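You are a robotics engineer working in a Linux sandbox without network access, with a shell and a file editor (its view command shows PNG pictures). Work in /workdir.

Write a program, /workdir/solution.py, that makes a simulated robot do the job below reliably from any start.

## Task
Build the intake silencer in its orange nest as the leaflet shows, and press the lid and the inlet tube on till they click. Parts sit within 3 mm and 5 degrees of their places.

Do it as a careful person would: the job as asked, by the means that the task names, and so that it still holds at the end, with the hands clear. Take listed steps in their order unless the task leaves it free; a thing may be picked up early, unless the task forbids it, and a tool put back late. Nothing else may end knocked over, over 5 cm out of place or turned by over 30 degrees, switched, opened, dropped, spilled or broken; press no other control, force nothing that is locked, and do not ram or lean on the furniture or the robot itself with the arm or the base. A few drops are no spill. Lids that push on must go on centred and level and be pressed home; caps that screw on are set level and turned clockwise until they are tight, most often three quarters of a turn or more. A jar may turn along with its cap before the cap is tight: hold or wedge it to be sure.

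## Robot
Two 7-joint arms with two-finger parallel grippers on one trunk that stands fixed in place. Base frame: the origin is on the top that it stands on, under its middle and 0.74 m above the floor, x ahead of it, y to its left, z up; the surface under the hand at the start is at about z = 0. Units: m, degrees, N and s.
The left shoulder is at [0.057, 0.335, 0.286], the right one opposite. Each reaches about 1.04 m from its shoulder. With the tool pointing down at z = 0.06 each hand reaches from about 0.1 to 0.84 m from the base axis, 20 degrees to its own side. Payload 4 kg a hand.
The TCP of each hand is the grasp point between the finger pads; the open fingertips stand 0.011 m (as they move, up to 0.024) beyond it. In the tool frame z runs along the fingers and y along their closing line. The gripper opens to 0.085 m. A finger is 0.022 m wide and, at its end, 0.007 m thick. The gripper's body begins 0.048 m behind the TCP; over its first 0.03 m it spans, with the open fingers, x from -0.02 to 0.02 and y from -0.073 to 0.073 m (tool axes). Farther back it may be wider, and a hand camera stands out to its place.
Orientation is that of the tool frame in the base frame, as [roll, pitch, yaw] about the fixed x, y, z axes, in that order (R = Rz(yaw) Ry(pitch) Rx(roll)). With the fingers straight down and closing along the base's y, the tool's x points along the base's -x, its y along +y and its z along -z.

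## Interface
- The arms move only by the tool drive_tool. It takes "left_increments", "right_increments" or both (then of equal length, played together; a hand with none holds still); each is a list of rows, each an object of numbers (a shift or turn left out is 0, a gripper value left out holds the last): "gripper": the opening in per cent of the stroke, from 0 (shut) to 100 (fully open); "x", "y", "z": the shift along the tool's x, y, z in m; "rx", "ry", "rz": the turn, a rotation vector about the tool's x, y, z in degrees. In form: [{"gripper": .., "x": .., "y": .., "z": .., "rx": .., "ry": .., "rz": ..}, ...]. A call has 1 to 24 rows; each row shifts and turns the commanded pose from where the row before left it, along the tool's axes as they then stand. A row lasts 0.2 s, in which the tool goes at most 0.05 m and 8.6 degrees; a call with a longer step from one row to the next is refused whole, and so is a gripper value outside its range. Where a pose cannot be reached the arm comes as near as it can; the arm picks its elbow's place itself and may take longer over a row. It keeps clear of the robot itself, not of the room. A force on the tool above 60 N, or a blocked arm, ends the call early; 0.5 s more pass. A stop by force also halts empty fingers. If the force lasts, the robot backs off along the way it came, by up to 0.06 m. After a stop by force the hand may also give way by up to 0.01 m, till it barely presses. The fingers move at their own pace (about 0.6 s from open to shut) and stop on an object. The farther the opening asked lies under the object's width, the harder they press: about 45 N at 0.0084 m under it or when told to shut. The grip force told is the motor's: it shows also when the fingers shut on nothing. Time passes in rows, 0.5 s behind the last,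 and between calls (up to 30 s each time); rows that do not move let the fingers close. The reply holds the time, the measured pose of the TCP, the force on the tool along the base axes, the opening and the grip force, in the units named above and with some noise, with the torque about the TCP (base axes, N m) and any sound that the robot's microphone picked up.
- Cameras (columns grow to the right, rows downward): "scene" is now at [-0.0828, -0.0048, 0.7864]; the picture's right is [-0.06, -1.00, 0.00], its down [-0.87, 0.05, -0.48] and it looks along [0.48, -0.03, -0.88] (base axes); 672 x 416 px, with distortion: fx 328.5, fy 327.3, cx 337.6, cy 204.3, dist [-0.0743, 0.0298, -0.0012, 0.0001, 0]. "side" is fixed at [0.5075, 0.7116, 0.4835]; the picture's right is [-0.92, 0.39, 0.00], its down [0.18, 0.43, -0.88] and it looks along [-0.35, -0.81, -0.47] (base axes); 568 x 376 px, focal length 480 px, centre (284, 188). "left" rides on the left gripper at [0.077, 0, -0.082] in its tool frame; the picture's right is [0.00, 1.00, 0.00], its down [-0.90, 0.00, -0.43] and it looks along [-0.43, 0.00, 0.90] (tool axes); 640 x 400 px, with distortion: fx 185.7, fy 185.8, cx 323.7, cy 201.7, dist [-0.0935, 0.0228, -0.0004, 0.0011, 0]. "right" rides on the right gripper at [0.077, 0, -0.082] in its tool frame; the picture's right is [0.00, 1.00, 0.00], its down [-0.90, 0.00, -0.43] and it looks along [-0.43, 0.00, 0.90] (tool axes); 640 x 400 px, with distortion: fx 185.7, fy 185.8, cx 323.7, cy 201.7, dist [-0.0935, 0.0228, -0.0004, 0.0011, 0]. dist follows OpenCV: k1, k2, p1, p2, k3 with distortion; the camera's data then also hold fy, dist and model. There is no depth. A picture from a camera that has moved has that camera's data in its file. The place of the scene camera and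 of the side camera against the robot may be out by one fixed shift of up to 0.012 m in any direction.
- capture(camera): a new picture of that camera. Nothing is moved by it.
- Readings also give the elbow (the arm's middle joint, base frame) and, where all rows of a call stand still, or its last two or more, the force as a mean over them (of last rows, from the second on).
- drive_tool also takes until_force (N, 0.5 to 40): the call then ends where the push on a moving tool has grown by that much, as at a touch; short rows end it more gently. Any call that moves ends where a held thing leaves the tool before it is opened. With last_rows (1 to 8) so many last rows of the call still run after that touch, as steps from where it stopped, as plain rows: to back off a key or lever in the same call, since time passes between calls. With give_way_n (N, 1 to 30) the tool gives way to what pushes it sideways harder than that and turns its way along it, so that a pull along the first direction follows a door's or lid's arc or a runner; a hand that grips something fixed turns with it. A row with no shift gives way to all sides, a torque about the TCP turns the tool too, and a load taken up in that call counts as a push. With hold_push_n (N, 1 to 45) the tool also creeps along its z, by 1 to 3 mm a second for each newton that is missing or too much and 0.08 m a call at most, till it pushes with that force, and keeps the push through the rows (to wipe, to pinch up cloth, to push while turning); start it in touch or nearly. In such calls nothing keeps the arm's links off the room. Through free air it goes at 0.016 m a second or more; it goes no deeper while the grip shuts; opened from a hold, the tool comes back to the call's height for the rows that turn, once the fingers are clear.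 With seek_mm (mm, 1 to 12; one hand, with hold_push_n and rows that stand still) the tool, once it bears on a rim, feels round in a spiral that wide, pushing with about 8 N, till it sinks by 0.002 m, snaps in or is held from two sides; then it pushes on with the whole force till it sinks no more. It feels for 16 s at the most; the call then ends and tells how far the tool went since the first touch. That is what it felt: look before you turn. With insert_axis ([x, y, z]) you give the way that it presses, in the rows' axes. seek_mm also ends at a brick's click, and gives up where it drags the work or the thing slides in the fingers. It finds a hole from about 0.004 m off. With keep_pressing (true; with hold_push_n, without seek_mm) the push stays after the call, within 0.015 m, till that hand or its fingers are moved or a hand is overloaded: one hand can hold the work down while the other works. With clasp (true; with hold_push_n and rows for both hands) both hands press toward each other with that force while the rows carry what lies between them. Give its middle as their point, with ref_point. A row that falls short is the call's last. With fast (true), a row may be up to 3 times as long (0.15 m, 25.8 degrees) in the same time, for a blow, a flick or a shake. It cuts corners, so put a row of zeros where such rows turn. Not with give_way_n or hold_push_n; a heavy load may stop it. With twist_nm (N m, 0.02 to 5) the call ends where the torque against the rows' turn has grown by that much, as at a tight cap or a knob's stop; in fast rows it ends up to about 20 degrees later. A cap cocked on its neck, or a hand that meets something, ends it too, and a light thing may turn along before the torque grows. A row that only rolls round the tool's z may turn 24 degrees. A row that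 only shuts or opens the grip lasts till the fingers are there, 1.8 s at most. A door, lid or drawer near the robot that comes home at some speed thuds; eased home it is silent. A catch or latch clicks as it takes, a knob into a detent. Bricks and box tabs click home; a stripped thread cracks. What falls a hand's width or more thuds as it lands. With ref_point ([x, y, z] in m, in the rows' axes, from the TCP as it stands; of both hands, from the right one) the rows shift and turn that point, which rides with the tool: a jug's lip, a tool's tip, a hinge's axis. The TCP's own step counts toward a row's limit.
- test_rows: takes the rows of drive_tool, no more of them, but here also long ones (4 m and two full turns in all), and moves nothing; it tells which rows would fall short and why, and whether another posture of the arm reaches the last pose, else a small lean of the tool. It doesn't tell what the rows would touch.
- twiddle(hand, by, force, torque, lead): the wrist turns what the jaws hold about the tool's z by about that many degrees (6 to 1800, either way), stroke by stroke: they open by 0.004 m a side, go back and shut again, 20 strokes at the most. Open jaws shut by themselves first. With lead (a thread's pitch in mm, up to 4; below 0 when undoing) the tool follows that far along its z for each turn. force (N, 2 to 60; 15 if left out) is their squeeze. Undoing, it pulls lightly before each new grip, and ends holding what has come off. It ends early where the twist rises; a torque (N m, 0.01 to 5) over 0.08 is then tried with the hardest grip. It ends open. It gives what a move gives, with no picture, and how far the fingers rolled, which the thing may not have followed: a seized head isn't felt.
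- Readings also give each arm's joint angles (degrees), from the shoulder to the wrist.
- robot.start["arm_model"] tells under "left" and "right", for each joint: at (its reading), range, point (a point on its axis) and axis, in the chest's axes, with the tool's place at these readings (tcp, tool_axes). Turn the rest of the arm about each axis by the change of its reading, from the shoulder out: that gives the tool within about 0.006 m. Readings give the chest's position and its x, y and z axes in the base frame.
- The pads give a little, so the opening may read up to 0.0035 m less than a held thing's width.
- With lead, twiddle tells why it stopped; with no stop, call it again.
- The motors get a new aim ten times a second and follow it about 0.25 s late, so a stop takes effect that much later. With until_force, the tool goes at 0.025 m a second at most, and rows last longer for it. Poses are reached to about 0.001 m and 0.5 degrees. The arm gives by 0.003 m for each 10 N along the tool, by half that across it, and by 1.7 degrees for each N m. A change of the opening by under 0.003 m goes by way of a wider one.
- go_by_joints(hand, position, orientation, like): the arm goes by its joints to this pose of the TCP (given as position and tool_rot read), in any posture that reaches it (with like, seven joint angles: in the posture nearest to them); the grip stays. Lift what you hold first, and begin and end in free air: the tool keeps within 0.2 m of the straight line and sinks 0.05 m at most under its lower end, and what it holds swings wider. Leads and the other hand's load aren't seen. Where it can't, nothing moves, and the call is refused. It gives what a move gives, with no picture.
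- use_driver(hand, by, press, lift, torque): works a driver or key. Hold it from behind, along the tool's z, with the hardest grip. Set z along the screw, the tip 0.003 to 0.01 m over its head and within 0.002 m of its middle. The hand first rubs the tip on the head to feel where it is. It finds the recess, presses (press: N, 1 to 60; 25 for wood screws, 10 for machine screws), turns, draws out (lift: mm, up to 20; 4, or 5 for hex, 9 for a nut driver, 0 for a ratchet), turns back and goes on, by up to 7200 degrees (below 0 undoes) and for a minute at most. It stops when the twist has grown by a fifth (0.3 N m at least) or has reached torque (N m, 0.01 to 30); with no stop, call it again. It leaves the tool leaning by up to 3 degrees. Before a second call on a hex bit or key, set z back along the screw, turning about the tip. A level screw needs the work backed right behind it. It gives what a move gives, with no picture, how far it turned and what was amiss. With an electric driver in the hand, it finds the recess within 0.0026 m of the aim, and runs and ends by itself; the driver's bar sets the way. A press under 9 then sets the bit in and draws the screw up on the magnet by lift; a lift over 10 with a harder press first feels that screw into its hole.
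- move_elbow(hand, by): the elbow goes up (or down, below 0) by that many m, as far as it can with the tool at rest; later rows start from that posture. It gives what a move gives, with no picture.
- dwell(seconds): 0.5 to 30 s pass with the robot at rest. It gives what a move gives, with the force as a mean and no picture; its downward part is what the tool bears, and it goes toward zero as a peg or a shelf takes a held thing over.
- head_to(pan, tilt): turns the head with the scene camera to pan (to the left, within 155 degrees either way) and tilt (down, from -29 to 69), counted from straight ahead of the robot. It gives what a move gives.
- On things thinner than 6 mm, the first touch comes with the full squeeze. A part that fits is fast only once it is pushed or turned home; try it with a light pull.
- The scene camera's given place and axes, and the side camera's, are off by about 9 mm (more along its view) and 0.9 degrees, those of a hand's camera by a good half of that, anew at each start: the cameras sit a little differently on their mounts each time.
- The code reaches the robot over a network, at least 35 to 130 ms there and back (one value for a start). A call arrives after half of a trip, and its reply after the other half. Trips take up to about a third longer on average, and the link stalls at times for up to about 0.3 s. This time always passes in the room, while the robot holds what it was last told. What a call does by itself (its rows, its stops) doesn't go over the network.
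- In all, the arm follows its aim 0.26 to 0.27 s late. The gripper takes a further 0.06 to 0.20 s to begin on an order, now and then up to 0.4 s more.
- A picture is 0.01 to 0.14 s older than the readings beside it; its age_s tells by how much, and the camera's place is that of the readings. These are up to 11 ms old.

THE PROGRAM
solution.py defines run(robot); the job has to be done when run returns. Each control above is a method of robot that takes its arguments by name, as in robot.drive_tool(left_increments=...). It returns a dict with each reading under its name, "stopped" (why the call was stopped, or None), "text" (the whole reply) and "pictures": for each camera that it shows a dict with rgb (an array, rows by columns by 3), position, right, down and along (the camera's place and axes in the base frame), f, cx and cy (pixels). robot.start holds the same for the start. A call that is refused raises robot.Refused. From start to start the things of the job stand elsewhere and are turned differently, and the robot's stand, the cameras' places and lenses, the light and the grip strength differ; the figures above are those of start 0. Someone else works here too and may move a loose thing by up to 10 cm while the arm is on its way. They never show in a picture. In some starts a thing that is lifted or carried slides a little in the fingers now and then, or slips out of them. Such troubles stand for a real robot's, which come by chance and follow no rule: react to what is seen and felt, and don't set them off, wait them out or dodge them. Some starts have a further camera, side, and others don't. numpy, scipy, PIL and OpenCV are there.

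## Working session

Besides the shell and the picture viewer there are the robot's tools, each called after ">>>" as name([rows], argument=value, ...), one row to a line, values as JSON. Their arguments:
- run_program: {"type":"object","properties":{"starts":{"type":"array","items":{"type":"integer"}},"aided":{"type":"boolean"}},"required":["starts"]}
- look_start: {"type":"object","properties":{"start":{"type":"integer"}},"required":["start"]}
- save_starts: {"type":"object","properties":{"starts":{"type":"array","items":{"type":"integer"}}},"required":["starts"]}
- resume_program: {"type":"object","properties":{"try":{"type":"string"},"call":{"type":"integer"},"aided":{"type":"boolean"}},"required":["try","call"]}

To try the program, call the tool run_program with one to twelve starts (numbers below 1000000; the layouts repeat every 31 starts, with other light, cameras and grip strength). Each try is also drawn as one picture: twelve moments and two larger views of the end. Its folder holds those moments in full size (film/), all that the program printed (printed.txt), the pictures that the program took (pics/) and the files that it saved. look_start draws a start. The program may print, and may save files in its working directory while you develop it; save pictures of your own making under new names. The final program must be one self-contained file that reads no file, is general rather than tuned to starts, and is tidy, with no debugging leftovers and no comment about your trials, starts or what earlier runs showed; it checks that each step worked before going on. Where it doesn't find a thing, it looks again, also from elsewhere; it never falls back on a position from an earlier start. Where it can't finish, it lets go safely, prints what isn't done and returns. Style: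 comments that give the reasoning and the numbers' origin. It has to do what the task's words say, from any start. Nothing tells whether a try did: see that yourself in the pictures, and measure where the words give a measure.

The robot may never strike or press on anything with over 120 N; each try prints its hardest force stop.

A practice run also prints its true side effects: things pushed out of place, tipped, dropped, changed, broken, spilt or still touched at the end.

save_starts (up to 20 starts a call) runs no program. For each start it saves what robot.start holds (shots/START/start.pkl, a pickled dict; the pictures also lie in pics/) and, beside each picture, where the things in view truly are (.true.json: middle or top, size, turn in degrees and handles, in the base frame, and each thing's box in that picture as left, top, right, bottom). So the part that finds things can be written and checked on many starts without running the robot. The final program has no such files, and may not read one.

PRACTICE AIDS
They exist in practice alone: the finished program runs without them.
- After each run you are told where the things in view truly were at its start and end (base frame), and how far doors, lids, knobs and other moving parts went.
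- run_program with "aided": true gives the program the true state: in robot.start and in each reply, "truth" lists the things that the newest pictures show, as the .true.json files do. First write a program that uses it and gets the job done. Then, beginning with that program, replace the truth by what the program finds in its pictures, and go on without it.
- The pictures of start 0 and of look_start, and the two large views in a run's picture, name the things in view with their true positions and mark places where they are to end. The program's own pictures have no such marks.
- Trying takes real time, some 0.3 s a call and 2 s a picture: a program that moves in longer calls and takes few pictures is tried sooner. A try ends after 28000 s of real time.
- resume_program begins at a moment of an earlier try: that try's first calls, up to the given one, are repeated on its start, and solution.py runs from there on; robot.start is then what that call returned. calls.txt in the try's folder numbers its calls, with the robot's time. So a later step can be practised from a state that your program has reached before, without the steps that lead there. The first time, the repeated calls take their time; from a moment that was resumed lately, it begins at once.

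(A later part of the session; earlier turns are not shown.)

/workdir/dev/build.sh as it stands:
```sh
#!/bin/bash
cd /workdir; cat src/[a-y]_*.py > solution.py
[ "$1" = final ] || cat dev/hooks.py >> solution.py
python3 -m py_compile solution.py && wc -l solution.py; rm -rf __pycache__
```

>>> run_program(starts=[179,163,134,182,183,184])

```text
start 179: the program ran to its end; ended at 293 s after 176 calls; force stops 0; side effects: none; picture: runs/024_start179/film.png
truly, at the start (base frame, m): silencer bowl middle [0.318, 0.246, 0.013], turned -126.0 degrees; slotted core middle [0.231, -0.051, 0.028], turned 107.0 degrees; pleated element middle [0.317, -0.044, 0.016], turned 116.0 degrees; silencer lid middle [0.033, -0.112, 0.019], turned 99.0 degrees; inlet tube middle [0.112, -0.068, 0.023], turned 59.0 degrees; leaflet middle [0.51, -0.042, 0.133], turned -98.0 degrees; white peg board middle [0.27, -0.24, 0.009], turned -90.0 degrees
truly, at the end (base frame, m): silencer bowl middle [0.22, -0.049, 0.023], turned -125.0 degrees; slotted core middle [0.219, -0.049, 0.032], turned 78.0 degrees; pleated element middle [0.22, -0.049, 0.03], turned 116.0 degrees; silencer lid middle [0.22, -0.049, 0.047], turned 114.0 degrees; inlet tube middle [0.22, -0.049, 0.078], turned 59.0 degrees; white peg board middle [0.27, -0.24, 0.009], turned -90.0 degrees; blue elements bin middle [0.53, 0.57, 0.045], turned -88.0 degrees
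ip tube gap 13.4 slide 0.0
   #166 t278.8 ('until_force', 4) [221.7, -52.6, 97.0] excess 0.3 F [-0.7, 0.0, 0.1] gap 13.4 touch heard: snap
#174 confirm flat tube at [220.0, -50.0, 78.0] tilt 0 off home [-0.3, 0.6, 0.0] s0.73
#174 confirm free tube at [220.0, -50.0, 77.0] tilt 1 off home [-0.2, 0.9, -1.0] s0.73
the tube is seated
the silencer is built
END calls 176 pictures 42 cpu 57 sim [292.8]
                                                                                                                                                                                                                                                                                                                                                                                                                                                                                                                                                                                                                                                                                                                                                                                                                                                                                                                                                                                                                                                                                                                                                                                                                                                                                                                                                                                                                                                                                                                                                                                                                                                                                                                                                                                                                                                                                                                                                                                                                                                                                  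                                                                                                  .

start 163: the program ran to its end; ended at 300 s after 168 calls; force stops 0; side effects: none; picture: runs/024_start163/film.png
truly, at the start (base frame, m): silencer bowl middle [0.117, 0.048, 0.013], turned 118.0 degrees; slotted core middle [0.246, -0.089, 0.028], turned -35.0 degrees; pleated element middle [0.045, 0.139, 0.016], turned 21.0 degrees; silencer lid middle [0.226, 0.102, 0.019], turned 0.0 degrees; inlet tube middle [0.319, -0.074, 0.023], turned 116.0 degrees; leaflet middle [0.494, -0.124, 0.133], turned -94.0 degrees; white peg board middle [0.27, -0.24, 0.009], turned -90.0 degrees; blue elements bin middle [0.53, 0.57, 0.045], turned -88.0 degrees
truly, at the end (base frame, m): silencer bowl middle [0.22, -0.05, 0.023], turned 154.0 degrees; slotted core middle [0.221, -0.05, 0.032], turned -28.0 degrees; pleated element middle [0.221, -0.05, 0.03], turned 13.0 degrees; silencer lid middle [0.22, -0.05, 0.047], turned 1.0 degrees; inlet tube middle [0.22, -0.05, 0.078], turned 146.0 degrees; white peg board middle [0.27, -0.24, 0.009], turned -90.0 degrees; leaflet middle [0.494, -0.124, 0.133], turned -94.0 degrees; blue elements bin middle [0.53, 0.57, 0.045], turned -88.0 degrees
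ip tube gap 13.3 slide 0.0
   #158 t285.8 ('until_force', 4) [221.1, -48.5, 98.8] excess 0.9 F [-0.9, -0.2, -1.0] gap 13.3 touch heard: snap
#166 confirm flat tube at [221.0, -51.0, 78.0] tilt 0 off home [0.4, -0.3, 0.0] s0.78
#166 confirm free tube at [221.0, -50.0, 79.0] tilt 1 off home [0.2, 0.2, 1.1] s0.79
the tube is seated
the silencer is built
END calls 168 pictures 40 cpu 45 sim [300.0]
                                                                                                                                                                                                                                                                                                                                                                                                                                                                                                                                                                                                                                                                                                                                                                                                                                                                                                                                                                                                                                                                                                                                                                                                                                                                                                                                                                                                                                                                                                                                                                                                                                                                                                                                                                                                                                                                                                                                                                                                                                                                                  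                                                                                                  .

start 134: the program ran to its end; ended at 255 s after 163 calls; force stops 0; side effects: none; picture: runs/024_start134/film.png
truly, at the start (base frame, m): silencer bowl middle [0.42, -0.007, 0.013], turned -29.0 degrees; slotted core middle [0.162, -0.14, 0.018], turned -14.0 degrees; pleated element middle [0.204, -0.034, 0.016], turned -14.0 degrees; silencer lid middle [0.287, -0.234, 0.019], turned 81.0 degrees; inlet tube middle [0.409, -0.178, 0.023], turned -11.0 degrees; leaflet middle [0.594, -0.195, 0.133], turned -96.0 degrees; white peg board middle [0.37, -0.29, 0.009], turned -90.0 degrees
truly, at the end (base frame, m): silencer bowl middle [0.32, -0.099, 0.023], turned -25.0 degrees; slotted core middle [0.32, -0.099, 0.032], turned -10.0 degrees; pleated element middle [0.32, -0.099, 0.03], turned -10.0 degrees; silencer lid middle [0.32, -0.099, 0.047], turned 81.0 degrees; inlet tube middle [0.32, -0.099, 0.078], turned -10.0 degrees; white peg board middle [0.37, -0.29, 0.009], turned -90.0 degrees; leaflet middle [0.594, -0.195, 0.133], turned -96.0 degrees; blue elements bin middle [0.63, 0.52, 0.045], turned -88.0 degrees
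rip tube gap 13.6 slide 0.0
   #153 t242.1 ('until_force', 4) [319.5, -99.5, 99.1] excess 0.7 F [0.3, 0.1, 0.0] gap 13.6 touch heard: snap
#161 confirm flat tube at [319.0, -99.0, 78.0] tilt 0 off home [-0.2, 0.6, 0.0] s0.73
#161 confirm free tube at [319.0, -100.0, 79.0] tilt 2 off home [-0.0, 0.2, 0.7] s0.76
the tube is seated
the silencer is built
END calls 163 pictures 39 cpu 37 sim [255.3]
                                                                                                                                                                                                                                                                                                                                                                                                                                                                                                                                                                                                                                                                                                                                                                                                                                                                                                                                                                                                                                                                                                                                                                                                                                                                                                                                                                                                                                                                                                                                                                                                                                                                                                                                                                                                                                                                                                                                                                                                                                                                                  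                                                                                                  .

start 182: the program ran to its end; ended at 264 s after 161 calls; force stops 0; side effects: none; picture: runs/024_start182/film.png
truly, at the start (base frame, m): silencer bowl middle [0.319, 0.378, 0.013], turned -129.0 degrees; slotted core middle [0.386, -0.06, 0.018], turned 177.0 degrees; pleated element middle [0.238, 0.145, 0.016], turned -162.0 degrees; silencer lid middle [0.45, 0.077, 0.019], turned 31.0 degrees; inlet tube middle [0.458, -0.082, 0.023], turned -16.0 degrees; white peg board middle [0.37, -0.14, 0.009], turned -90.0 degrees; leaflet middle [0.611, 0.09, 0.133], turned -90.0 degrees; blue elements bin middle [0.63, 0.67, 0.045], turned -88.0 degrees
truly, at the end (base frame, m): silencer bowl middle [0.32, 0.051, 0.023], turned -152.0 degrees; slotted core middle [0.319, 0.05, 0.032], turned -176.0 degrees; pleated element middle [0.32, 0.051, 0.03], turned -154.0 degrees; silencer lid middle [0.32, 0.051, 0.047], turned 31.0 degrees; inlet tube middle [0.32, 0.051, 0.078], turned -16.0 degrees; white peg board middle [0.37, -0.14, 0.009], turned -90.0 degrees
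) ('seek_mm', 3) [319.4, 50.5, 99.2] excess 0.2 F [-0.2, -0.8, 0.7] gap 13.3  it sank and bears again, or is held from two sides heard: snap
#159 confirm flat tube at [320.0, 51.0, 78.0] tilt 0 off home [-0.0, 0.5, 0.0] s0.85
#159 confirm free tube at [320.0, 51.0, 78.0] tilt 1 off home [-0.1, 0.6, -0.1] s0.86
the tube is seated
the silencer is built
END calls 161 pictures 39 cpu 41 sim [264.1]
                                                                                                                                                                                                                                                                                                                                                                                                                                                                                                                                                                                                                                                                                                                                                                                                                                                                                                                                                                                                                                                                                                                                                                                                                                                                                                                                                                                                                                                                                                                                                                                                                                                                                                                                                                                                                                                                                                                                                                                                                                                                                  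                                                                                                  .

start 183: the program ran to its end; ended at 293 s after 167 calls; force stops 0; side effects: none; picture: runs/024_start183/film.png
truly, at the start (base frame, m): silencer bowl middle [0.054, -0.12, 0.013], turned 64.0 degrees; slotted core middle [0.406, -0.003, 0.018], turned 58.0 degrees; pleated element middle [0.219, 0.062, 0.016], turned 45.0 degrees; silencer lid middle [0.33, -0.432, 0.019], turned -179.0 degrees; inlet tube middle [0.1, -0.216, 0.023], turned 147.0 degrees; leaflet middle [0.562, 0.006, 0.133], turned -96.0 degrees; white peg board middle [0.32, -0.29, 0.009], turned -90.0 degrees
truly, at the end (base frame, m): silencer bowl middle [0.271, -0.1, 0.023], turned 69.0 degrees; slotted core middle [0.271, -0.1, 0.032], turned -13.0 degrees; pleated element middle [0.271, -0.1, 0.03], turned 35.0 degrees; silencer lid middle [0.271, -0.1, 0.047], turned -118.0 degrees; inlet tube middle [0.271, -0.1, 0.078], turned -108.0 degrees; white peg board middle [0.32, -0.29, 0.009], turned -90.0 degrees; blue elements bin middle [0.58, 0.52, 0.045], turned -88.0 degrees
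p tube gap 13.4 slide 0.0
   #157 t278.4 ('until_force', 4) [267.9, -101.6, 99.2] excess 0.4 F [0.2, -0.7, 0.6] gap 13.4 touch heard: snap
#165 confirm flat tube at [271.0, -100.0, 78.0] tilt 0 off home [0.8, 0.2, 0.0] s0.89
#165 confirm free tube at [271.0, -100.0, 79.0] tilt 0 off home [0.7, -0.1, 0.6] s0.91
the tube is seated
the silencer is built
END calls 167 pictures 39 cpu 34 sim [292.6]
                                                                                                                                                                                                                                                                                                                                                                                                                                                                                                                                                                                                                                                                                                                                                                                                                                                                                                                                                                                                                                                                                                                                                                                                                                                                                                                                                                                                                                                                                                                                                                                                                                                                                                                                                                                                                                                                                                                                                                                                                                                                                  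                                                                                                  .

start 184: the program ran to its end; ended at 304 s after 180 calls; force stops 0; side effects: none; picture: runs/024_start184/film.png
truly, at the start (base frame, m): silencer bowl middle [0.303, 0.333, 0.013], turned -54.0 degrees; slotted core middle [0.164, -0.11, 0.018], turned -112.0 degrees; pleated element middle [0.109, 0.075, 0.016], turned 164.0 degrees; silencer lid middle [0.141, -0.003, 0.019], turned -113.0 degrees; inlet tube middle [0.264, -0.004, 0.023], turned -177.0 degrees; leaflet middle [0.552, 0.08, 0.133], turned -80.0 degrees; white peg board middle [0.32, -0.09, 0.009], turned -90.0 degrees
truly, at the end (base frame, m): silencer bowl middle [0.27, 0.101, 0.023], turned -66.0 degrees; slotted core middle [0.27, 0.101, 0.032], turned -110.0 degrees; pleated element middle [0.27, 0.1, 0.03], turned -163.0 degrees; silencer lid middle [0.27, 0.101, 0.047], turned -112.0 degrees; inlet tube middle [0.27, 0.101, 0.078], turned -178.0 degrees; leaflet middle [0.552, 0.08, 0.133], turned -80.0 degrees; white peg board middle [0.32, -0.09, 0.009], turned -90.0 degrees
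grip tube gap 13.2 slide 0.0
   #170 t290.1 ('until_force', 4) [268.3, 98.9, 96.1] excess 0.1 F [-1.0, 0.2, 0.0] gap 13.2 touch heard: snap
#178 confirm flat tube at [270.0, 100.0, 78.0] tilt 0 off home [-0.3, 0.7, 0.0] s0.91
#178 confirm free tube at [270.0, 100.0, 78.0] tilt 0 off home [-0.3, 0.8, 0.4] s0.91
the tube is seated
the silencer is built
END calls 180 pictures 44 cpu 45 sim [304.3]
                                                                                                                                                                                                                                                                                                                                                                                                                                                                                                                                                                                                                                                                                                                                                                                                                                                                                                                                                                                                                                                                                                                                                                                                                                                                                                                                                                                                                                                                                                                                                                                                                                                                                                                                                                                                                                                                                                                                                                                                                                                                                  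                                                                                                  .
```

```bash
cd /workdir; cat src/c_bench.py src/f_arm.py
```

```text
# ----------------------------------------------------------------------------------- the bench

# The nest, measured from the middle of its ring with x toward the wall and the label in front.
PLATE_LOW, PLATE_HIGH = np.array([-58, -60, 0]) * MM, np.array([50, 60, 10]) * MM
PLATE_TOP = PLATE_HIGH[2]
RING_BORE, RING_RADIUS, RING_TOP = 28.6 * MM, 37 * MM, 17.5 * MM
SCREWS, SCREW_RADIUS, SCREW_TOP = grid([-48, 40], [-50, 50], [0]) * MM, 5 * MM, 15 * MM
# The peg board is no part of the silencer, but parts may stand on it or close beside it.
BOARD_LOW, BOARD_HIGH = np.array([-60, -30, 0]) * MM, np.array([60, 30, 12]) * MM
BOSS_LOW, BOSS_HIGH = np.array([-42, -12, 0]) * MM, np.array([42, 12, 17]) * MM  # at either end
# The leaflet: an A3 sheet on a wedge, measured from the middle of its lower edge.
LEAFLET_WIDTH, LEAFLET_DEPTH, LEAFLET_TOP, LEAFLET_SLOPE = 0.42, 0.193, 0.265, 60 * DEG

Spot = namedtuple('Spot', 'origin yaw')


def match_flat(view, centre, reach, height, pattern, yaws):
    """Best place of a flat pattern within reach of centre, and its score (1 is a perfect match).

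    pattern(x, y) gives pairs of a material and the weight that it has at these points.
    """
    step, half = 3 * MM, 30
    size = 2 * (int(reach / step) + half) + 1
    corner = np.array([centre[0], centre[1], height]) - step * (size // 2) * np.array([1, 1, 0])
    plan = {material: view.plan_view(view.materials[material] * view.usable, corner, size, step)
            for material in (GREEN, ORANGE, WHITE, DARK)}
    cells = step * grid(np.arange(-half, half + 1), np.arange(-half, half + 1), [0])
    best = (-1.0, None)
    for yaw in yaws:
        x, y, _ = (cells @ spin(yaw)).T.reshape(3, 2 * half + 1, 2 * half + 1)
        score = sum(cv2.matchTemplate(plan[material], weights.astype(np.float32), cv2.TM_CCORR)
                    for material, weights in pattern(x, y))
        row, column = np.unravel_index(score.argmax(), score.shape)
        if score.max() > best[0]:
            best = (score.max(), Spot((corner + step * np.array([row + half, column + half, 0])) * [1, 1, 0], yaw))
    return best[1], best[0]


def outside_rectangle(x, y, low, high):
    return np.maximum.reduce([low[0] - x, x - high[0], low[1] - y, y - high[1]])


def share(region):
    return region / region.sum()


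def nest_pattern(x, y):
    """Orange with a dark ring and a label. The mat all round tells it from the leaflet's pictures."""
    out, radius = outside_rectangle(x, y, PLATE_LOW, PLATE_HIGH), np.hypot(x, y)
    ring = (radius > RING_BORE) & (radius < RING_RADIUS)
    label = (x < -42 * MM) & (x > -54 * MM) & (np.abs(y) < 26 * MM)
    around = share((out > 2 * MM) & (out < 14 * MM))
    return [(ORANGE, 0.5 * share((out < 0) & ~ring & ~label) - 0.2 * share(ring) - 0.1 * share(label) - 0.3 * around),
            (DARK, 0.1 * share(ring)), (GREEN, 0.4 * around - 0.4 * share(out < 0))]


def board_pattern(x, y):
    out = outside_rectangle(x, y, BOARD_LOW, BOARD_HIGH)
    around = share((out > 2 * MM) & (out < 12 * MM))
    return [(WHITE, 0.7 * share(out < 0) - 0.7 * around), (GREEN, 0.3 * around - 0.3 * share(out < 0))]


def rectangle_outline(camera, low, high):
    """The top edges of a slab whose sides are turned away from the camera: these are sharp."""
    points, tangents = [], []
    for axis, corner, sign in ((0, low, -1), (0, high, 1), (1, low, -1), (1, high, 1)):
        if sign * (camera[axis] - corner[axis]) < 0:
            edge = np.linspace(low + 10 * MM, high - 10 * MM, 20)
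            edge[:, axis], edge[:, 2] = corner[axis], high[2]
            points.append(edge)
            tangents.append(np.tile(np.eye(3)[1 - axis], (20, 1)))
    return np.concatenate(points), np.concatenate(tangents)


def nest_outline(view, origin, axes):
    """The plate's rim and the two edges of the ring against the orange."""
    camera = (view.position - origin) @ axes
    out = heading(np.linspace(0, 2 * np.pi, 72, endpoint=False))
    facing = out @ camera
    pieces = [rectangle_outline(camera, PLATE_LOW, PLATE_HIGH)]
    for radius, level in ((RING_RADIUS, RING_TOP), (RING_BORE, PLATE_TOP)):
        far_side = out[facing < radius]
        pieces.append((radius * far_side + level * UP, np.cross(UP, far_side)))
    return joined(pieces)


def board_outline(view, origin, axes):
    return rectangle_outline((view.position - origin) @ axes, BOARD_LOW, BOARD_HIGH)


def find_leaflet(view, nest):
    """Matches the leaflet's two rows of orange pictures on pale paper, behind the nest."""
    columns = np.array([-0.153, -0.051, 0.051, 0.153])
    pictures = np.r_[grid(columns, [0.2]), grid(columns[:3], [0.052]), grid([0.12, 0.19], [0.035, 0.1])]
    paper = np.r_[grid(np.linspace(-0.2, 0.2, 11), [0.008, 0.15]), grid([-0.102, 0], [0.052, 0.2]),
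                  grid([-0.2], [0.05, 0.1, 0.2, 0.25])]
    mat = grid(np.linspace(-0.2, 0.2, 11), [-0.012])

    def on_sheet(marks):
        across, up = marks.T
        slope = LEAFLET_SLOPE * (up > 0)  # marks below the sheet's edge lie on the mat
        return np.c_[up * np.cos(slope), -across, up * np.sin(slope)]

    maps = {material: cv2.GaussianBlur(view.materials[material], (0, 0), 2) for material in (WHITE, GREEN)}
    maps[ORANGE] = cv2.GaussianBlur(view.materials[[ORANGE, AMBER]].max(0), (0, 0), 4)
    origins = nest.origin + grid(np.arange(0.05, 0.4, 0.008), np.arange(-0.45, 0.45, 0.008), [0]) @ spin(nest.yaw).T
    best = (-1.0, None)
    for yaw in nest.yaw + DEG * np.arange(-30, 31, 3):
        score = 0
        for marks, material, weight in ((pictures, ORANGE, 0.5), (paper, WHITE, 0.3), (mat, GREEN, 0.2)):
            pixels = view.project(origins[:, None] + on_sheet(marks) @ spin(yaw).T)
            score += weight * sample(maps[material], pixels).mean(1)
        if score.max() > best[0]:
            best = (score.max(), Spot(origins[score.argmax()], yaw))
    return best[1], best[0]


def find_mat(view, nest):
    """Outline of the bench top: the convex hull of the green that reaches up to the nest."""
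    step, size = 5 * MM, 400
    corner = nest.origin - step * (size // 2) * np.array([1, 1, 0])
    green = (view.plan_view(view.materials[GREEN], corner, size, step) > 0.5).astype(np.uint8)
    _, labels = cv2.connectedComponents(cv2.morphologyEx(green, cv2.MORPH_OPEN, np.ones((3, 3))))
    near = labels[size // 2 - 60:size // 2 + 60, size // 2 - 60:size // 2 + 60]
    cells = np.argwhere(np.isin(labels, near[near > 0]))
    hull = cv2.convexHull(cells.astype(np.int32))[:, 0]
    return corner + step * np.c_[hull, np.zeros(len(hull))]


def calibrate(views, nest):
    """A hand camera's mounting error and the nest's true place, from several views of the nest.

    The tool's readings are exact, so whatever changes with the hand's turn and height is due to
    the mount. Returns the mount, the nest and the share of the outline that fits.
    """
    def fitted_at(view, rise):
        yaws = nest.yaw + DEG * np.array([-4, 0, 4])
        spot, _ = match_flat(view, nest.origin, 0.06, PLATE_TOP + rise, nest_pattern, yaws)
        return fit_edges([*spot.origin[:2], rise, spot.yaw], np.array([5 * MM, 5 * MM, 8 * MM, 4 * DEG]),
                         lambda x: ([view], x[:3], spin(x[3])), nest_outline, (4, 3, 2, 2))

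    def seen_from(view):
        x, _ = max((fitted_at(view, rise) for rise in np.arange(-24, 25, 8) * MM), key=lambda result: result[1])
        return view.project(x[:3] + corners @ spin(x[3]).T)

    def place(x):
        return [view.remounted(x[:6]) for view in views], np.r_[x[6:8], 0], spin(x[8])

    def misses(x):
        moved, origin, axes = place(x)
        seen = np.array([view.project(origin + corners @ axes.T) for view in moved])
        return np.r_[(seen - marks).ravel(), (x - guess) / spread]

    # Each view is fitted alone first, which needs no calibration and gives the joint fit its start. The
    # spreads are the stated errors: of a hand camera's mount, and of the head camera that found the nest.
    corners = grid([-0.04, 0.04], [-0.04, 0.04], [PLATE_TOP])
    marks = np.array([seen_from(view) for view in views])
    guess = np.r_[np.zeros(6), nest.origin[:2], nest.yaw]
    spread = np.r_[5 * MM, 5 * MM, 12 * MM, np.full(3, DEG), 20 * MM, 20 * MM, 4 * DEG]
    x = least_squares(misses, guess, x_scale=spread, loss='soft_l1').x
    x, fit = fit_edges(x, spread, place, nest_outline, (3, 2, 1.5, 1.5))
    return x[:6], Spot(np.r_[x[6:8], 0], x[8]), fit


# ------------------------------------------------------------------------------------ the arms

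FULL_GAP = 0.085
PAD_HALF_WIDTH = 11 * MM
WRIST_TO_TCP = 0.31
HEADROOM = 16 * MM  # under a carried part: enough if it slides a centimetre, little if it falls
RISE, CROSS, DROP = 3, 20, 4  # poses in the three legs of a path

Route = namedtuple('Route', 'path hover joints goal')


def tip_reach(gap):
    """How far the fingertips stand beyond the TCP: they swing on 57 mm links, from 11 mm open to 24 shut."""
    return np.sqrt(0.0571 ** 2 - (0.0376 - (FULL_GAP - gap) / 2) ** 2) - 0.032


def finger_points(gap):
    """Points on the faces of one finger (+y), from the tip to the knuckle, in tool axes."""
    stations = [(0, 11, 7), (12, 11, 9), (25, 11, 11), (37, 14, 19), (48, 20, 31)]
    return np.array([[side * half_width * MM, gap / 2 + layer * thickness * MM, tip_reach(gap) - back * MM]
                     for back, half_width, thickness in stations for layer in (0, 1) for side in (-1, 0, 1)])


def hand_shape(gaps, slack=0.0):
    """Spheres (middles in tool axes, radii) that fill the hand at each of these openings, less some slack."""
    half = np.concatenate([finger_points(gap) for gap in gaps] + [grid([-0.02, 0.02], [0.05, 0.073], [-0.05, -0.08])])
    body = np.array([[0, 0, -0.1, 0.04], [0, 0, -0.14, 0.045], [0, 0, -0.19, 0.048], [0, 0, -0.25, 0.048],
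                     [0.083, 0, -0.095, 0.032], [0.06, 0, -0.13, 0.03], [0.06, 0, -0.18, 0.035],
                     [-0.025, 0, -0.105, 0.035]])  # wrist; camera and brackets; the bulge opposite the camera
    return np.r_[half, half * [1, -1, 1], body[:, :3]], np.r_[np.zeros(2 * len(half)), body[:, 3]] - slack


class Arm:
    """One arm: its readings, a model that predicts its moves, and the calls that make them."""

    def __init__(self, job, name):
        self.job, self.name = job, name
        start = job.robot.start
        model, chest = start['arm_model'][name], np.array(start['chest position'])
        self.zero, self.limits = np.radians(model['at']), np.radians(model['range'])
        self.points, self.directions = model['point'] + chest, unit(np.array(model['axis'], float))
        self.tcp, self.tcp_axes = model['tcp'] + chest, np.array(model['tool_axes']).T
        self.shoulder = self.points[1]
        self.column = Cylinder(self.points[0] * [1, 1, 0], np.r_[self.points[0, :2], self.shoulder[2] + 0.05], 0.055)
        self.camera = (start['pictures'][name]['position'] - self.position) @ self.axes
        self.mount = self.nest = None  # the camera's mounting error and the nest as this arm sees it
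        self.rest = self.joints  # where it waits while the other arm works
        self.aim = self.position, self.axes  # the commanded pose, from which the next rows count

    # Readings.

    def read(self, what):
        return np.array(self.job.reading[f'{self.name}_{what}'], float)

    @property
    def position(self):
        return self.read('position')

    @property
    def axes(self):
        return Rotation.from_euler('xyz', self.read('tool_rot'), degrees=True).as_matrix()

    @property
    def pose(self):
        x, y, z = self.axes.T
        return np.r_[self.position, np.arctan2(-y[0], y[1]), np.arctan2(x[2], -z[2])]

    @property
    def joints(self):
        return np.radians(self.read('joint angles'))

    @property
    def gap(self):
        return float(np.clip(self.read('finger_gap'), 0, FULL_GAP))

    @property
    def give(self):
        """How far a load pushes the tool off its commanded place: 0.3 mm a newton along it, half that across."""
        force = self.read('force')
        return self.axes @ ([0.15 * MM, 0.15 * MM, 0.3 * MM] * (force @ self.axes)) * (norm(force) > 4)  # less is noise

    # The model.

    def forward(self, joints):
        """TCP, tool axes, and a point and the direction of each joint's axis, for rows of joint angles."""
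        turn, shift = np.tile(np.eye(3), (len(joints), 1, 1)), np.zeros((len(joints), 3))
        points, directions = [], []
        for point, direction, angle in zip(self.points, self.directions, (joints - self.zero).T):
            points.append(turn @ point + shift)
            directions.append(turn @ direction)
            turn = turn @ Rotation.from_rotvec(angle[:, None] * direction).as_matrix()
            shift = points[-1] - turn @ point
        return turn @ self.tcp + shift, turn @ self.tcp_axes, np.stack(points, 1), np.stack(directions, 1)

    def follow(self, joints, poses):
        """Goes to nearby poses with the least joint motion, as the controller does."""
        wanted = tool_axes(poses)
        for _ in range(2):
            tcp, axes, points, directions = self.forward(joints)
            error = np.c_[poses[:, :3] - tcp, 0.5 * np.cross(axes, wanted, axis=1).sum(2)]
            slopes = np.concatenate([np.cross(directions, tcp[:, None] - points), directions], 2)
            pull = np.linalg.solve(slopes.transpose(0, 2, 1) @ slopes + 1e-5 * np.eye(6), error[..., None])
            joints = joints + (slopes @ pull)[..., 0]
        return joints, points, norm(error[:, :3])

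    def solids(self):
        """This arm, at rest, as an obstacle for the other."""
        tcp, _, points, _ = self.forward(self.rest[None])
        shoulder, elbow, wrist = points[0, [1, 3, 5]]
        return [self.column, Cylinder(shoulder, elbow, 0.05, margin=0.02), Cylinder(elbow, wrist, 0.05, margin=0.02),
                Cylinder(wrist, tcp[0], 0.09, margin=0.025)]

    def room(self, poses, shape, solids):
        """Least distance between the solids and the hand at each pose."""
        middles, radii = shape
        points = poses[..., None, :3] + middles @ np.swapaxes(tool_axes(poses), -1, -2)
        return (clearance(solids, points) - radii).min(-1)

    def routes(self, goals, costs, shape, solids, drop=0.0, load=None, start=None, batches=8):
        """Yields paths that the model can play through to one of the goals, the cheapest first.

        A path rises straight up, crosses over, and comes straight down by at least drop. shape is
        that of the hand, load that of a held part, and start is a route to carry on from.
        """
        pose, joints = (start.path[-1], start.joints) if start else (self.pose, self.joints)
        large = self.job.bench.furniture() + self.job.other(self).solids() + [self.column]
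        everything = [TABLE] + solids + large

        # The elbow's limits keep the wrist between 0.26 and 0.72 m from the shoulder.
        stretch = norm(goals[:, :3] - WRIST_TO_TCP * tool_axes(goals)[..., 2] - self.shoulder)
        index = np.flatnonzero((stretch > 0.26) & (stretch < 0.72))
        costs = costs + 2 * ramp(stretch, 0.3, 0.26) + 2 * ramp(stretch, 0.68, 0.72)
        index = index[np.argsort(costs[index])][:600]
        index = index[self.room(goals[index], shape, everything) > 0.5 * MM]
        costs[index] += ramp(self.room(goals[index], shape, large), 0.04, 0)

        # A yaw can be reached turning either way; the last joint, which does most of that, ends at 175 degrees.
        index, laps, lift, bow = grid(index, [-1, 0, 1], [0, 0.025, 0.06, 0.12, 0.22], [0, 0.1, -0.1, 0.2, -0.2]).T
        index = index.astype(int)
        ends = goals[index]
        if load:  # it crosses level: low, in case it falls, yet above any loose part that was moved into the way
            bottom = pose[2] + (load[0] @ tool_axes(pose)[2]).min()
            lift += np.maximum(ends[:, 2] + drop - pose[2], max(TUBE.height + 8 * MM - bottom, 0))
        turn = wrap(ends[:, 3] - pose[3]) + 2 * np.pi * laps
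        ends[:, 3] = pose[3] + turn
        here, there = (pose[:3] - self.shoulder), (ends[:, :3] - self.shoulder).T
        sense = np.sign(self.directions[6] @ self.tcp_axes[:, 2])  # the two arms count that joint opposite ways
        roll = sense * joints[6] - turn + wrap(np.arctan2(there[1], there[0]) - np.arctan2(here[1], here[0]))
        order = np.argsort(costs[index] + 0.15 * np.abs(turn) + 0.12 * roll ** 2 + 0.3 * np.abs(ends[:, 4] - pose[4])
                           + 2 * norm(ends[:, :3] - pose[:3]) + 3 * lift + 3 * np.abs(bow))
        order = order[np.abs(roll[order]) < 165 * DEG]

        served = set()
        for batch in np.split(order, 20 * np.arange(1, batches + 1) ** 3)[:batches]:
            batch = batch[::max(1, len(batch) // 60) | 1]  # later batches range wider and sample thinner
            paths = lay_paths(pose, ends[batch], lift[batch], drop, bow[batch])
            fine = self.clear(paths, shape, load, everything) if len(batch) else []
            if np.any(fine):
                outcomes = self.play(joints, paths[fine], large)
                for path, goal, end, good in zip(paths[fine], index[batch][fine], *outcomes):
                    if good and goal not in served:
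                        served.add(goal)
                        yield Route(path, path[-1, 2] + drop, end, goal)

    def clear(self, paths, shape, load, solids):
        """Whether the hand stays free: by 12 mm while crossing, and no worse than at the start while rising."""
        room = self.room(paths, shape, solids)
        fine = (room[:, :RISE].min(1) > np.minimum(room[:, 0], 0) - MM) & (room[:, RISE + CROSS:].min(1) > 0)
        fine &= room[:, RISE:RISE + CROSS].min(1) > 12 * MM
        if load:
            fine &= self.room(paths[:, RISE:RISE + CROSS], load, solids).min(1) > HEADROOM - MM
        return fine

    def play(self, start, paths, solids):
        """The joints at the end of each path, and whether the arm gets there freely and with margin."""
        joints, good = np.tile(start, (len(paths), 1)), np.ones(len(paths), bool)
        low = np.minimum(self.limits[:, 0] + 5 * DEG, start - 0.5 * DEG)
        high = np.maximum(self.limits[:, 1] - 5 * DEG, start + 0.5 * DEG)
        shares, least = np.linspace(0, 1, 5)[:, None, None], None
        for poses in paths.transpose(1, 0, 2):
            before = joints
            joints, points, error = self.follow(joints, poses)
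            shoulder, elbow, wrist = points[:, 1], points[:, 3], points[:, 5]
            links = np.r_[elbow + 0.5 * shares * (shoulder - elbow), elbow + shares * (wrist - elbow)]
            room = clearance(solids, links).min(0) - 0.05  # the links are 0.1 m thick
            least = np.minimum(room - 5 * MM, 0) if least is None else least
            good &= (room > least) & (error < 0.02) & ((joints > low) & (joints < high)).all(1)
            good &= np.abs(joints - before).max(1) < 25 * DEG  # more means a singular posture is near
        return joints, good

    # Moves.

    def rows(self, frames):
        """The rows that lead from the commanded pose through frames, each a position and tool axes."""
        rows = []
        for (position, axes), (target, turned) in zip([self.aim] + frames, frames):
            step = np.r_[(target - position) @ axes, Rotation.from_matrix(axes.T @ turned).as_rotvec(degrees=True)]
            rows.append(dict(zip(('x', 'y', 'z', 'rx', 'ry', 'rz'), step.tolist())))
        return rows

    def play_rows(self, rows, **options):
        """Says whether the rows ended at a touch that was asked for. Any other stop is an upset."""
        stop = self.job.call('drive_tool', **{f'{self.name}_increments': rows}, **options)
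        if stop and (not options or 'left the tool' in stop):
            self.aim = self.position, self.axes
            raise Upset(stop.split(';')[0])
        return bool(stop)

    def drive(self, frames, gap=None, **options):
        """Goes through frames and keeps track of the commanded pose; says whether a touch ended that."""
        grip = {} if gap is None else {'gripper': 100 * min(gap / FULL_GAP, 1.0)}
        for first in range(0, len(frames), 24):
            touched = self.play_rows([row | grip for row in self.rows(frames[first:first + 24])], **options)
            position, axes = frames[first:first + 24][-1]
            if touched:  # guarded moves are vertical, and the aim stays on their line
                self.aim = np.r_[position[:2], self.position[2]], axes
                return True
            # Each move lands about half a millimetre off at random, so one reading is only part of the truth.
            miss, turn = self.position - self.give - position, Rotation.from_matrix(axes.T @ self.axes).as_rotvec()
            trust = 0.4 if norm(miss) < 2.5 * MM else 1.0
            self.aim = position + trust * miss, axes @ Rotation.from_rotvec(trust * turn).as_matrix()
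        return False

    def allowed(self, *routes):
        """Asks the controller, which knows the robot's own body better than the model does."""
        keys = [RISE - 1, *range(RISE + 1, RISE + CROSS, 2), -1]  # twelve rows a route
        rows = self.rows([frame(pose) for route in routes for pose in route.path[keys]])
        return 'fall short' not in self.job.robot.test_rows(**{f'{self.name}_increments': rows})['text']

    def travel(self, route, gap=None, step=0.04):
        """Follows a route as far as its hover height, easing in and out so that the arm's lag cuts no corner."""
        path, poses = route.path.copy(), []
        path[RISE + CROSS:, 2] = np.maximum(path[RISE + CROSS:, 2], route.hover)
        for leg in (path[:RISE], path[RISE - 1:RISE + CROSS], path[RISE + CROSS - 1:]):
            change = np.diff(leg, axis=0)
            effort = np.r_[0, np.cumsum(np.maximum(norm(change[:, :3]) / step, norm(change[:, 3:]) / (7.5 * DEG)))]
            if effort[-1] > 0.02:
                count = int(effort[-1]) + 3
                pace = np.minimum(np.minimum(np.arange(count), np.arange(count)[::-1]) + 0.6, 1.6) / 1.6
                along = np.cumsum(pace) / pace.sum() * effort[-1]
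                poses += list(np.stack([np.interp(along, effort, column) for column in leg.T], 1))
        self.drive([frame(pose) for pose in poses + [path[-1]] * 2], gap)
        position, axes = frame(path[-1])
        if norm(self.position - position) > 0.012 or angle_between(self.axes[:, 2], axes[:, 2]) > 4 * DEG:
            raise Upset(f'the {self.name} arm fell short')

    def plumb(self, height, step, over=None, **options):
        """Moves straight up or down to a height in rows of at most step, exactly over a pose if one is given."""
        position, axes = self.aim if over is None else frame(over)
        heights = np.linspace(self.aim[0][2], height, int(abs(height - self.aim[0][2]) / step) + 2)
        return self.drive([(np.r_[position[:2], z], axes) for z in [*heights, height]], **options)

    def unwind(self):
        """The last resort: up until a swing by the joints cannot dip to the leaflet, then to the posture of rest."""
        self.plumb(LEAFLET_TOP + 0.1, 0.03, until_force=10)
        tcp, axes, _, _ = self.forward(self.rest[None])
        self.job.call('go_by_joints', hand=self.name, position=[*tcp[0, :2].tolist(), LEAFLET_TOP + 0.1],
                      orientation=Rotation.from_matrix(axes[0]).as_euler('xyz', degrees=True).tolist(),
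                      like=np.degrees(self.rest).tolist())
        self.aim = self.position, self.axes

    def seek(self, force):
        """Feels round for the way in, straight down, and then pushes with this force."""
        self.play_rows([{'x': 0.0}] * 4, hold_push_n=force, seek_mm=3, insert_axis=(-UP @ self.axes).tolist())
        self.aim = self.position - self.give, self.axes

    def open_to(self, gap):
        self.play_rows([{'gripper': 100 * min(gap / FULL_GAP, 1.0)}])

    def picture(self):
        """A picture of this hand's camera, with the fingers marked as not usable."""
        view = View(self.job.robot.capture(camera=self.name)['pictures'][self.name])
        view = view if self.mount is None else view.remounted(self.mount)
        finger = np.r_[finger_points(self.gap), grid([-0.02, 0.02], [0.0, 0.073], [-0.07])]
        for piece, side in itertools.product((finger[:18], finger[12:30], finger[24:]), (1, -1)):
            pixels = view.project(self.position + (piece * [1, side, 1]) @ self.axes.T)
            cv2.fillConvexPoly(view.usable, cv2.convexHull(np.round(pixels).astype(np.int32)), 0)
        view.usable = cv2.erode(view.usable, np.ones((15, 15) if self.mount is None else (5, 5)))
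        return view


def frame(pose):
    return pose[:3], tool_axes(pose)


def lay_paths(start, goals, lift, drop, bow):
    """Paths from one pose to many: up by lift, over (bowed sideways by bow), and down by drop or more."""
    first, last = np.tile(start, (len(goals), 1)), goals.copy()
    first[:, 2] += lift
    last[:, 2] = np.where(lift > 0.03, np.maximum(last[:, 2] + drop, first[:, 2]), last[:, 2] + drop)
    cross = np.linspace(first, last, CROSS + 1, axis=1)[:, 1:]
    along = np.linspace(0, 1, CROSS + 1)[1:, None]
    cross[..., :3] += 4 * along * (1 - along) * (bow[:, None] * unit(np.cross(UP, (last - first)[:, :3])))[:, None]
    return np.concatenate([np.linspace(np.tile(start, (len(goals), 1)), first, RISE, axis=1), cross,
                           np.linspace(last, goals, DROP + 1, axis=1)[:, 1:]], 1)
```

```bash
cd /workdir; cat dev/corehooks.py; grep -H "trouble\|^END\|stopped" runs/024_*/printed.txt | cut -c1-150; grep -h "confirm free" runs/024_*/printed.txt | grep "core\|element" | cut -c1-120; ls runs | grep 021
```

```text
# forced drops of the core over the nest (test only)
_rng = [None]; _left = [2]; _carry = Job.carry
def _c(s, direct):
    goal = _carry(s, direct); part = s.load.part
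    if _rng[0] is None: _rng[0] = np.random.default_rng(int(s.robot.start['pictures']['scene']['rgb'].sum()))
    if direct == SEAT and part is CORE and _left[0]:
        _left[0] -= 1; r = _rng[0].uniform(5 * MM, 26 * MM); a = _rng[0].uniform(0, 7)
        s.arm.drive([(s.arm.aim[0] + r * heading(np.array(a)), s.arm.aim[1])] * 2)
        s.arm.open_to(s.load.width + 0.02); s.call('dwell', seconds=1.0); s.arm.plumb(s.arm.position[2] + 0.02, 0.01); s.arm.open_to(0)
        s.robot.capture(camera='scene'); t = _truth.get(part.name)
        print(_n(), 'DROPPED', part.name, 'off', _r(r), 'now', _r(t['centre'] - s.bench.nest.origin, n=0), 'tilt', t['tilt'])
        raise Upset('forced drop')
    return goal
Job.carry = _c
_confirm = Job.confirm
def _cf(s, part):
    _confirm(s, part)
    if part is CORE: print('FINAL core', _truth['core']['tilt'], _truth['core']['centre']); raise Stuck('test ends here')
Job.confirm = _cf
runs/024_start134/printed.txt:END calls 163 pictures 39 cpu 37 sim [255.3]
runs/024_start163/printed.txt:END calls 168 pictures 40 cpu 45 sim [300.0]
runs/024_start179/printed.txt:END calls 176 pictures 42 cpu 57 sim [292.8]
runs/024_start182/printed.txt:END calls 161 pictures 39 cpu 41 sim [264.1]
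runs/024_start183/printed.txt:END calls 167 pictures 39 cpu 34 sim [292.6]
runs/024_start184/printed.txt:trouble: the bowl is no longer where it was
runs/024_start184/printed.txt:END calls 180 pictures 44 cpu 45 sim [304.3]
#85 confirm free core at [319.0, -100.0, 34.0] tilt 1 off home [-0.0, 0.2, 1.7] s0.90
#110 confirm free element at [319.0, -98.0, 31.0] tilt 2 off home [-0.1, 1.7, 1.5] s0.63
#91 confirm free core at [220.0, -50.0, 33.0] tilt 0 off home [-0.4, 0.5, 0.7] s0.91
#117 confirm free element at [221.0, -50.0, 32.0] tilt 4 off home [0.9, 0.5, 2.5] s0.65
#99 confirm free core at [220.0, -51.0, 33.0] tilt 1 off home [-0.0, -0.5, 1.5] s0.88
#124 confirm free element at [222.0, -50.0, 30.0] tilt 3 off home [1.6, 0.5, 0.8] s0.66
#82 confirm free core at [320.0, 50.0, 31.0] tilt 1 off home [-0.6, -0.1, -1.1] s0.91
#109 confirm free element at [320.0, 51.0, 31.0] tilt 3 off home [0.4, 0.2, 1.6] s0.69
#86 confirm free core at [271.0, -101.0, 33.0] tilt 0 off home [0.7, -0.9, 0.7] s0.92
#111 confirm free element at [271.0, -100.0, 31.0] tilt 3 off home [0.5, 0.3, 1.3] s0.70
#99 confirm free core at [270.0, 100.0, 32.0] tilt 0 off home [0.4, -0.8, 0.0] s0.95
#128 confirm free element at [270.0, 98.0, 30.0] tilt 1 off home [-0.2, -1.2, 0.5] s0.69
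021_start76
021_start77
021_start78
021_start80
021_start89
021_start91
```

```bash
cd /workdir; dev/build.sh; cat dev/corehooks.py >> solution.py; python3 -m py_compile solution.py; rm -rf __pycache__
```

```text
1922 solution.py
```

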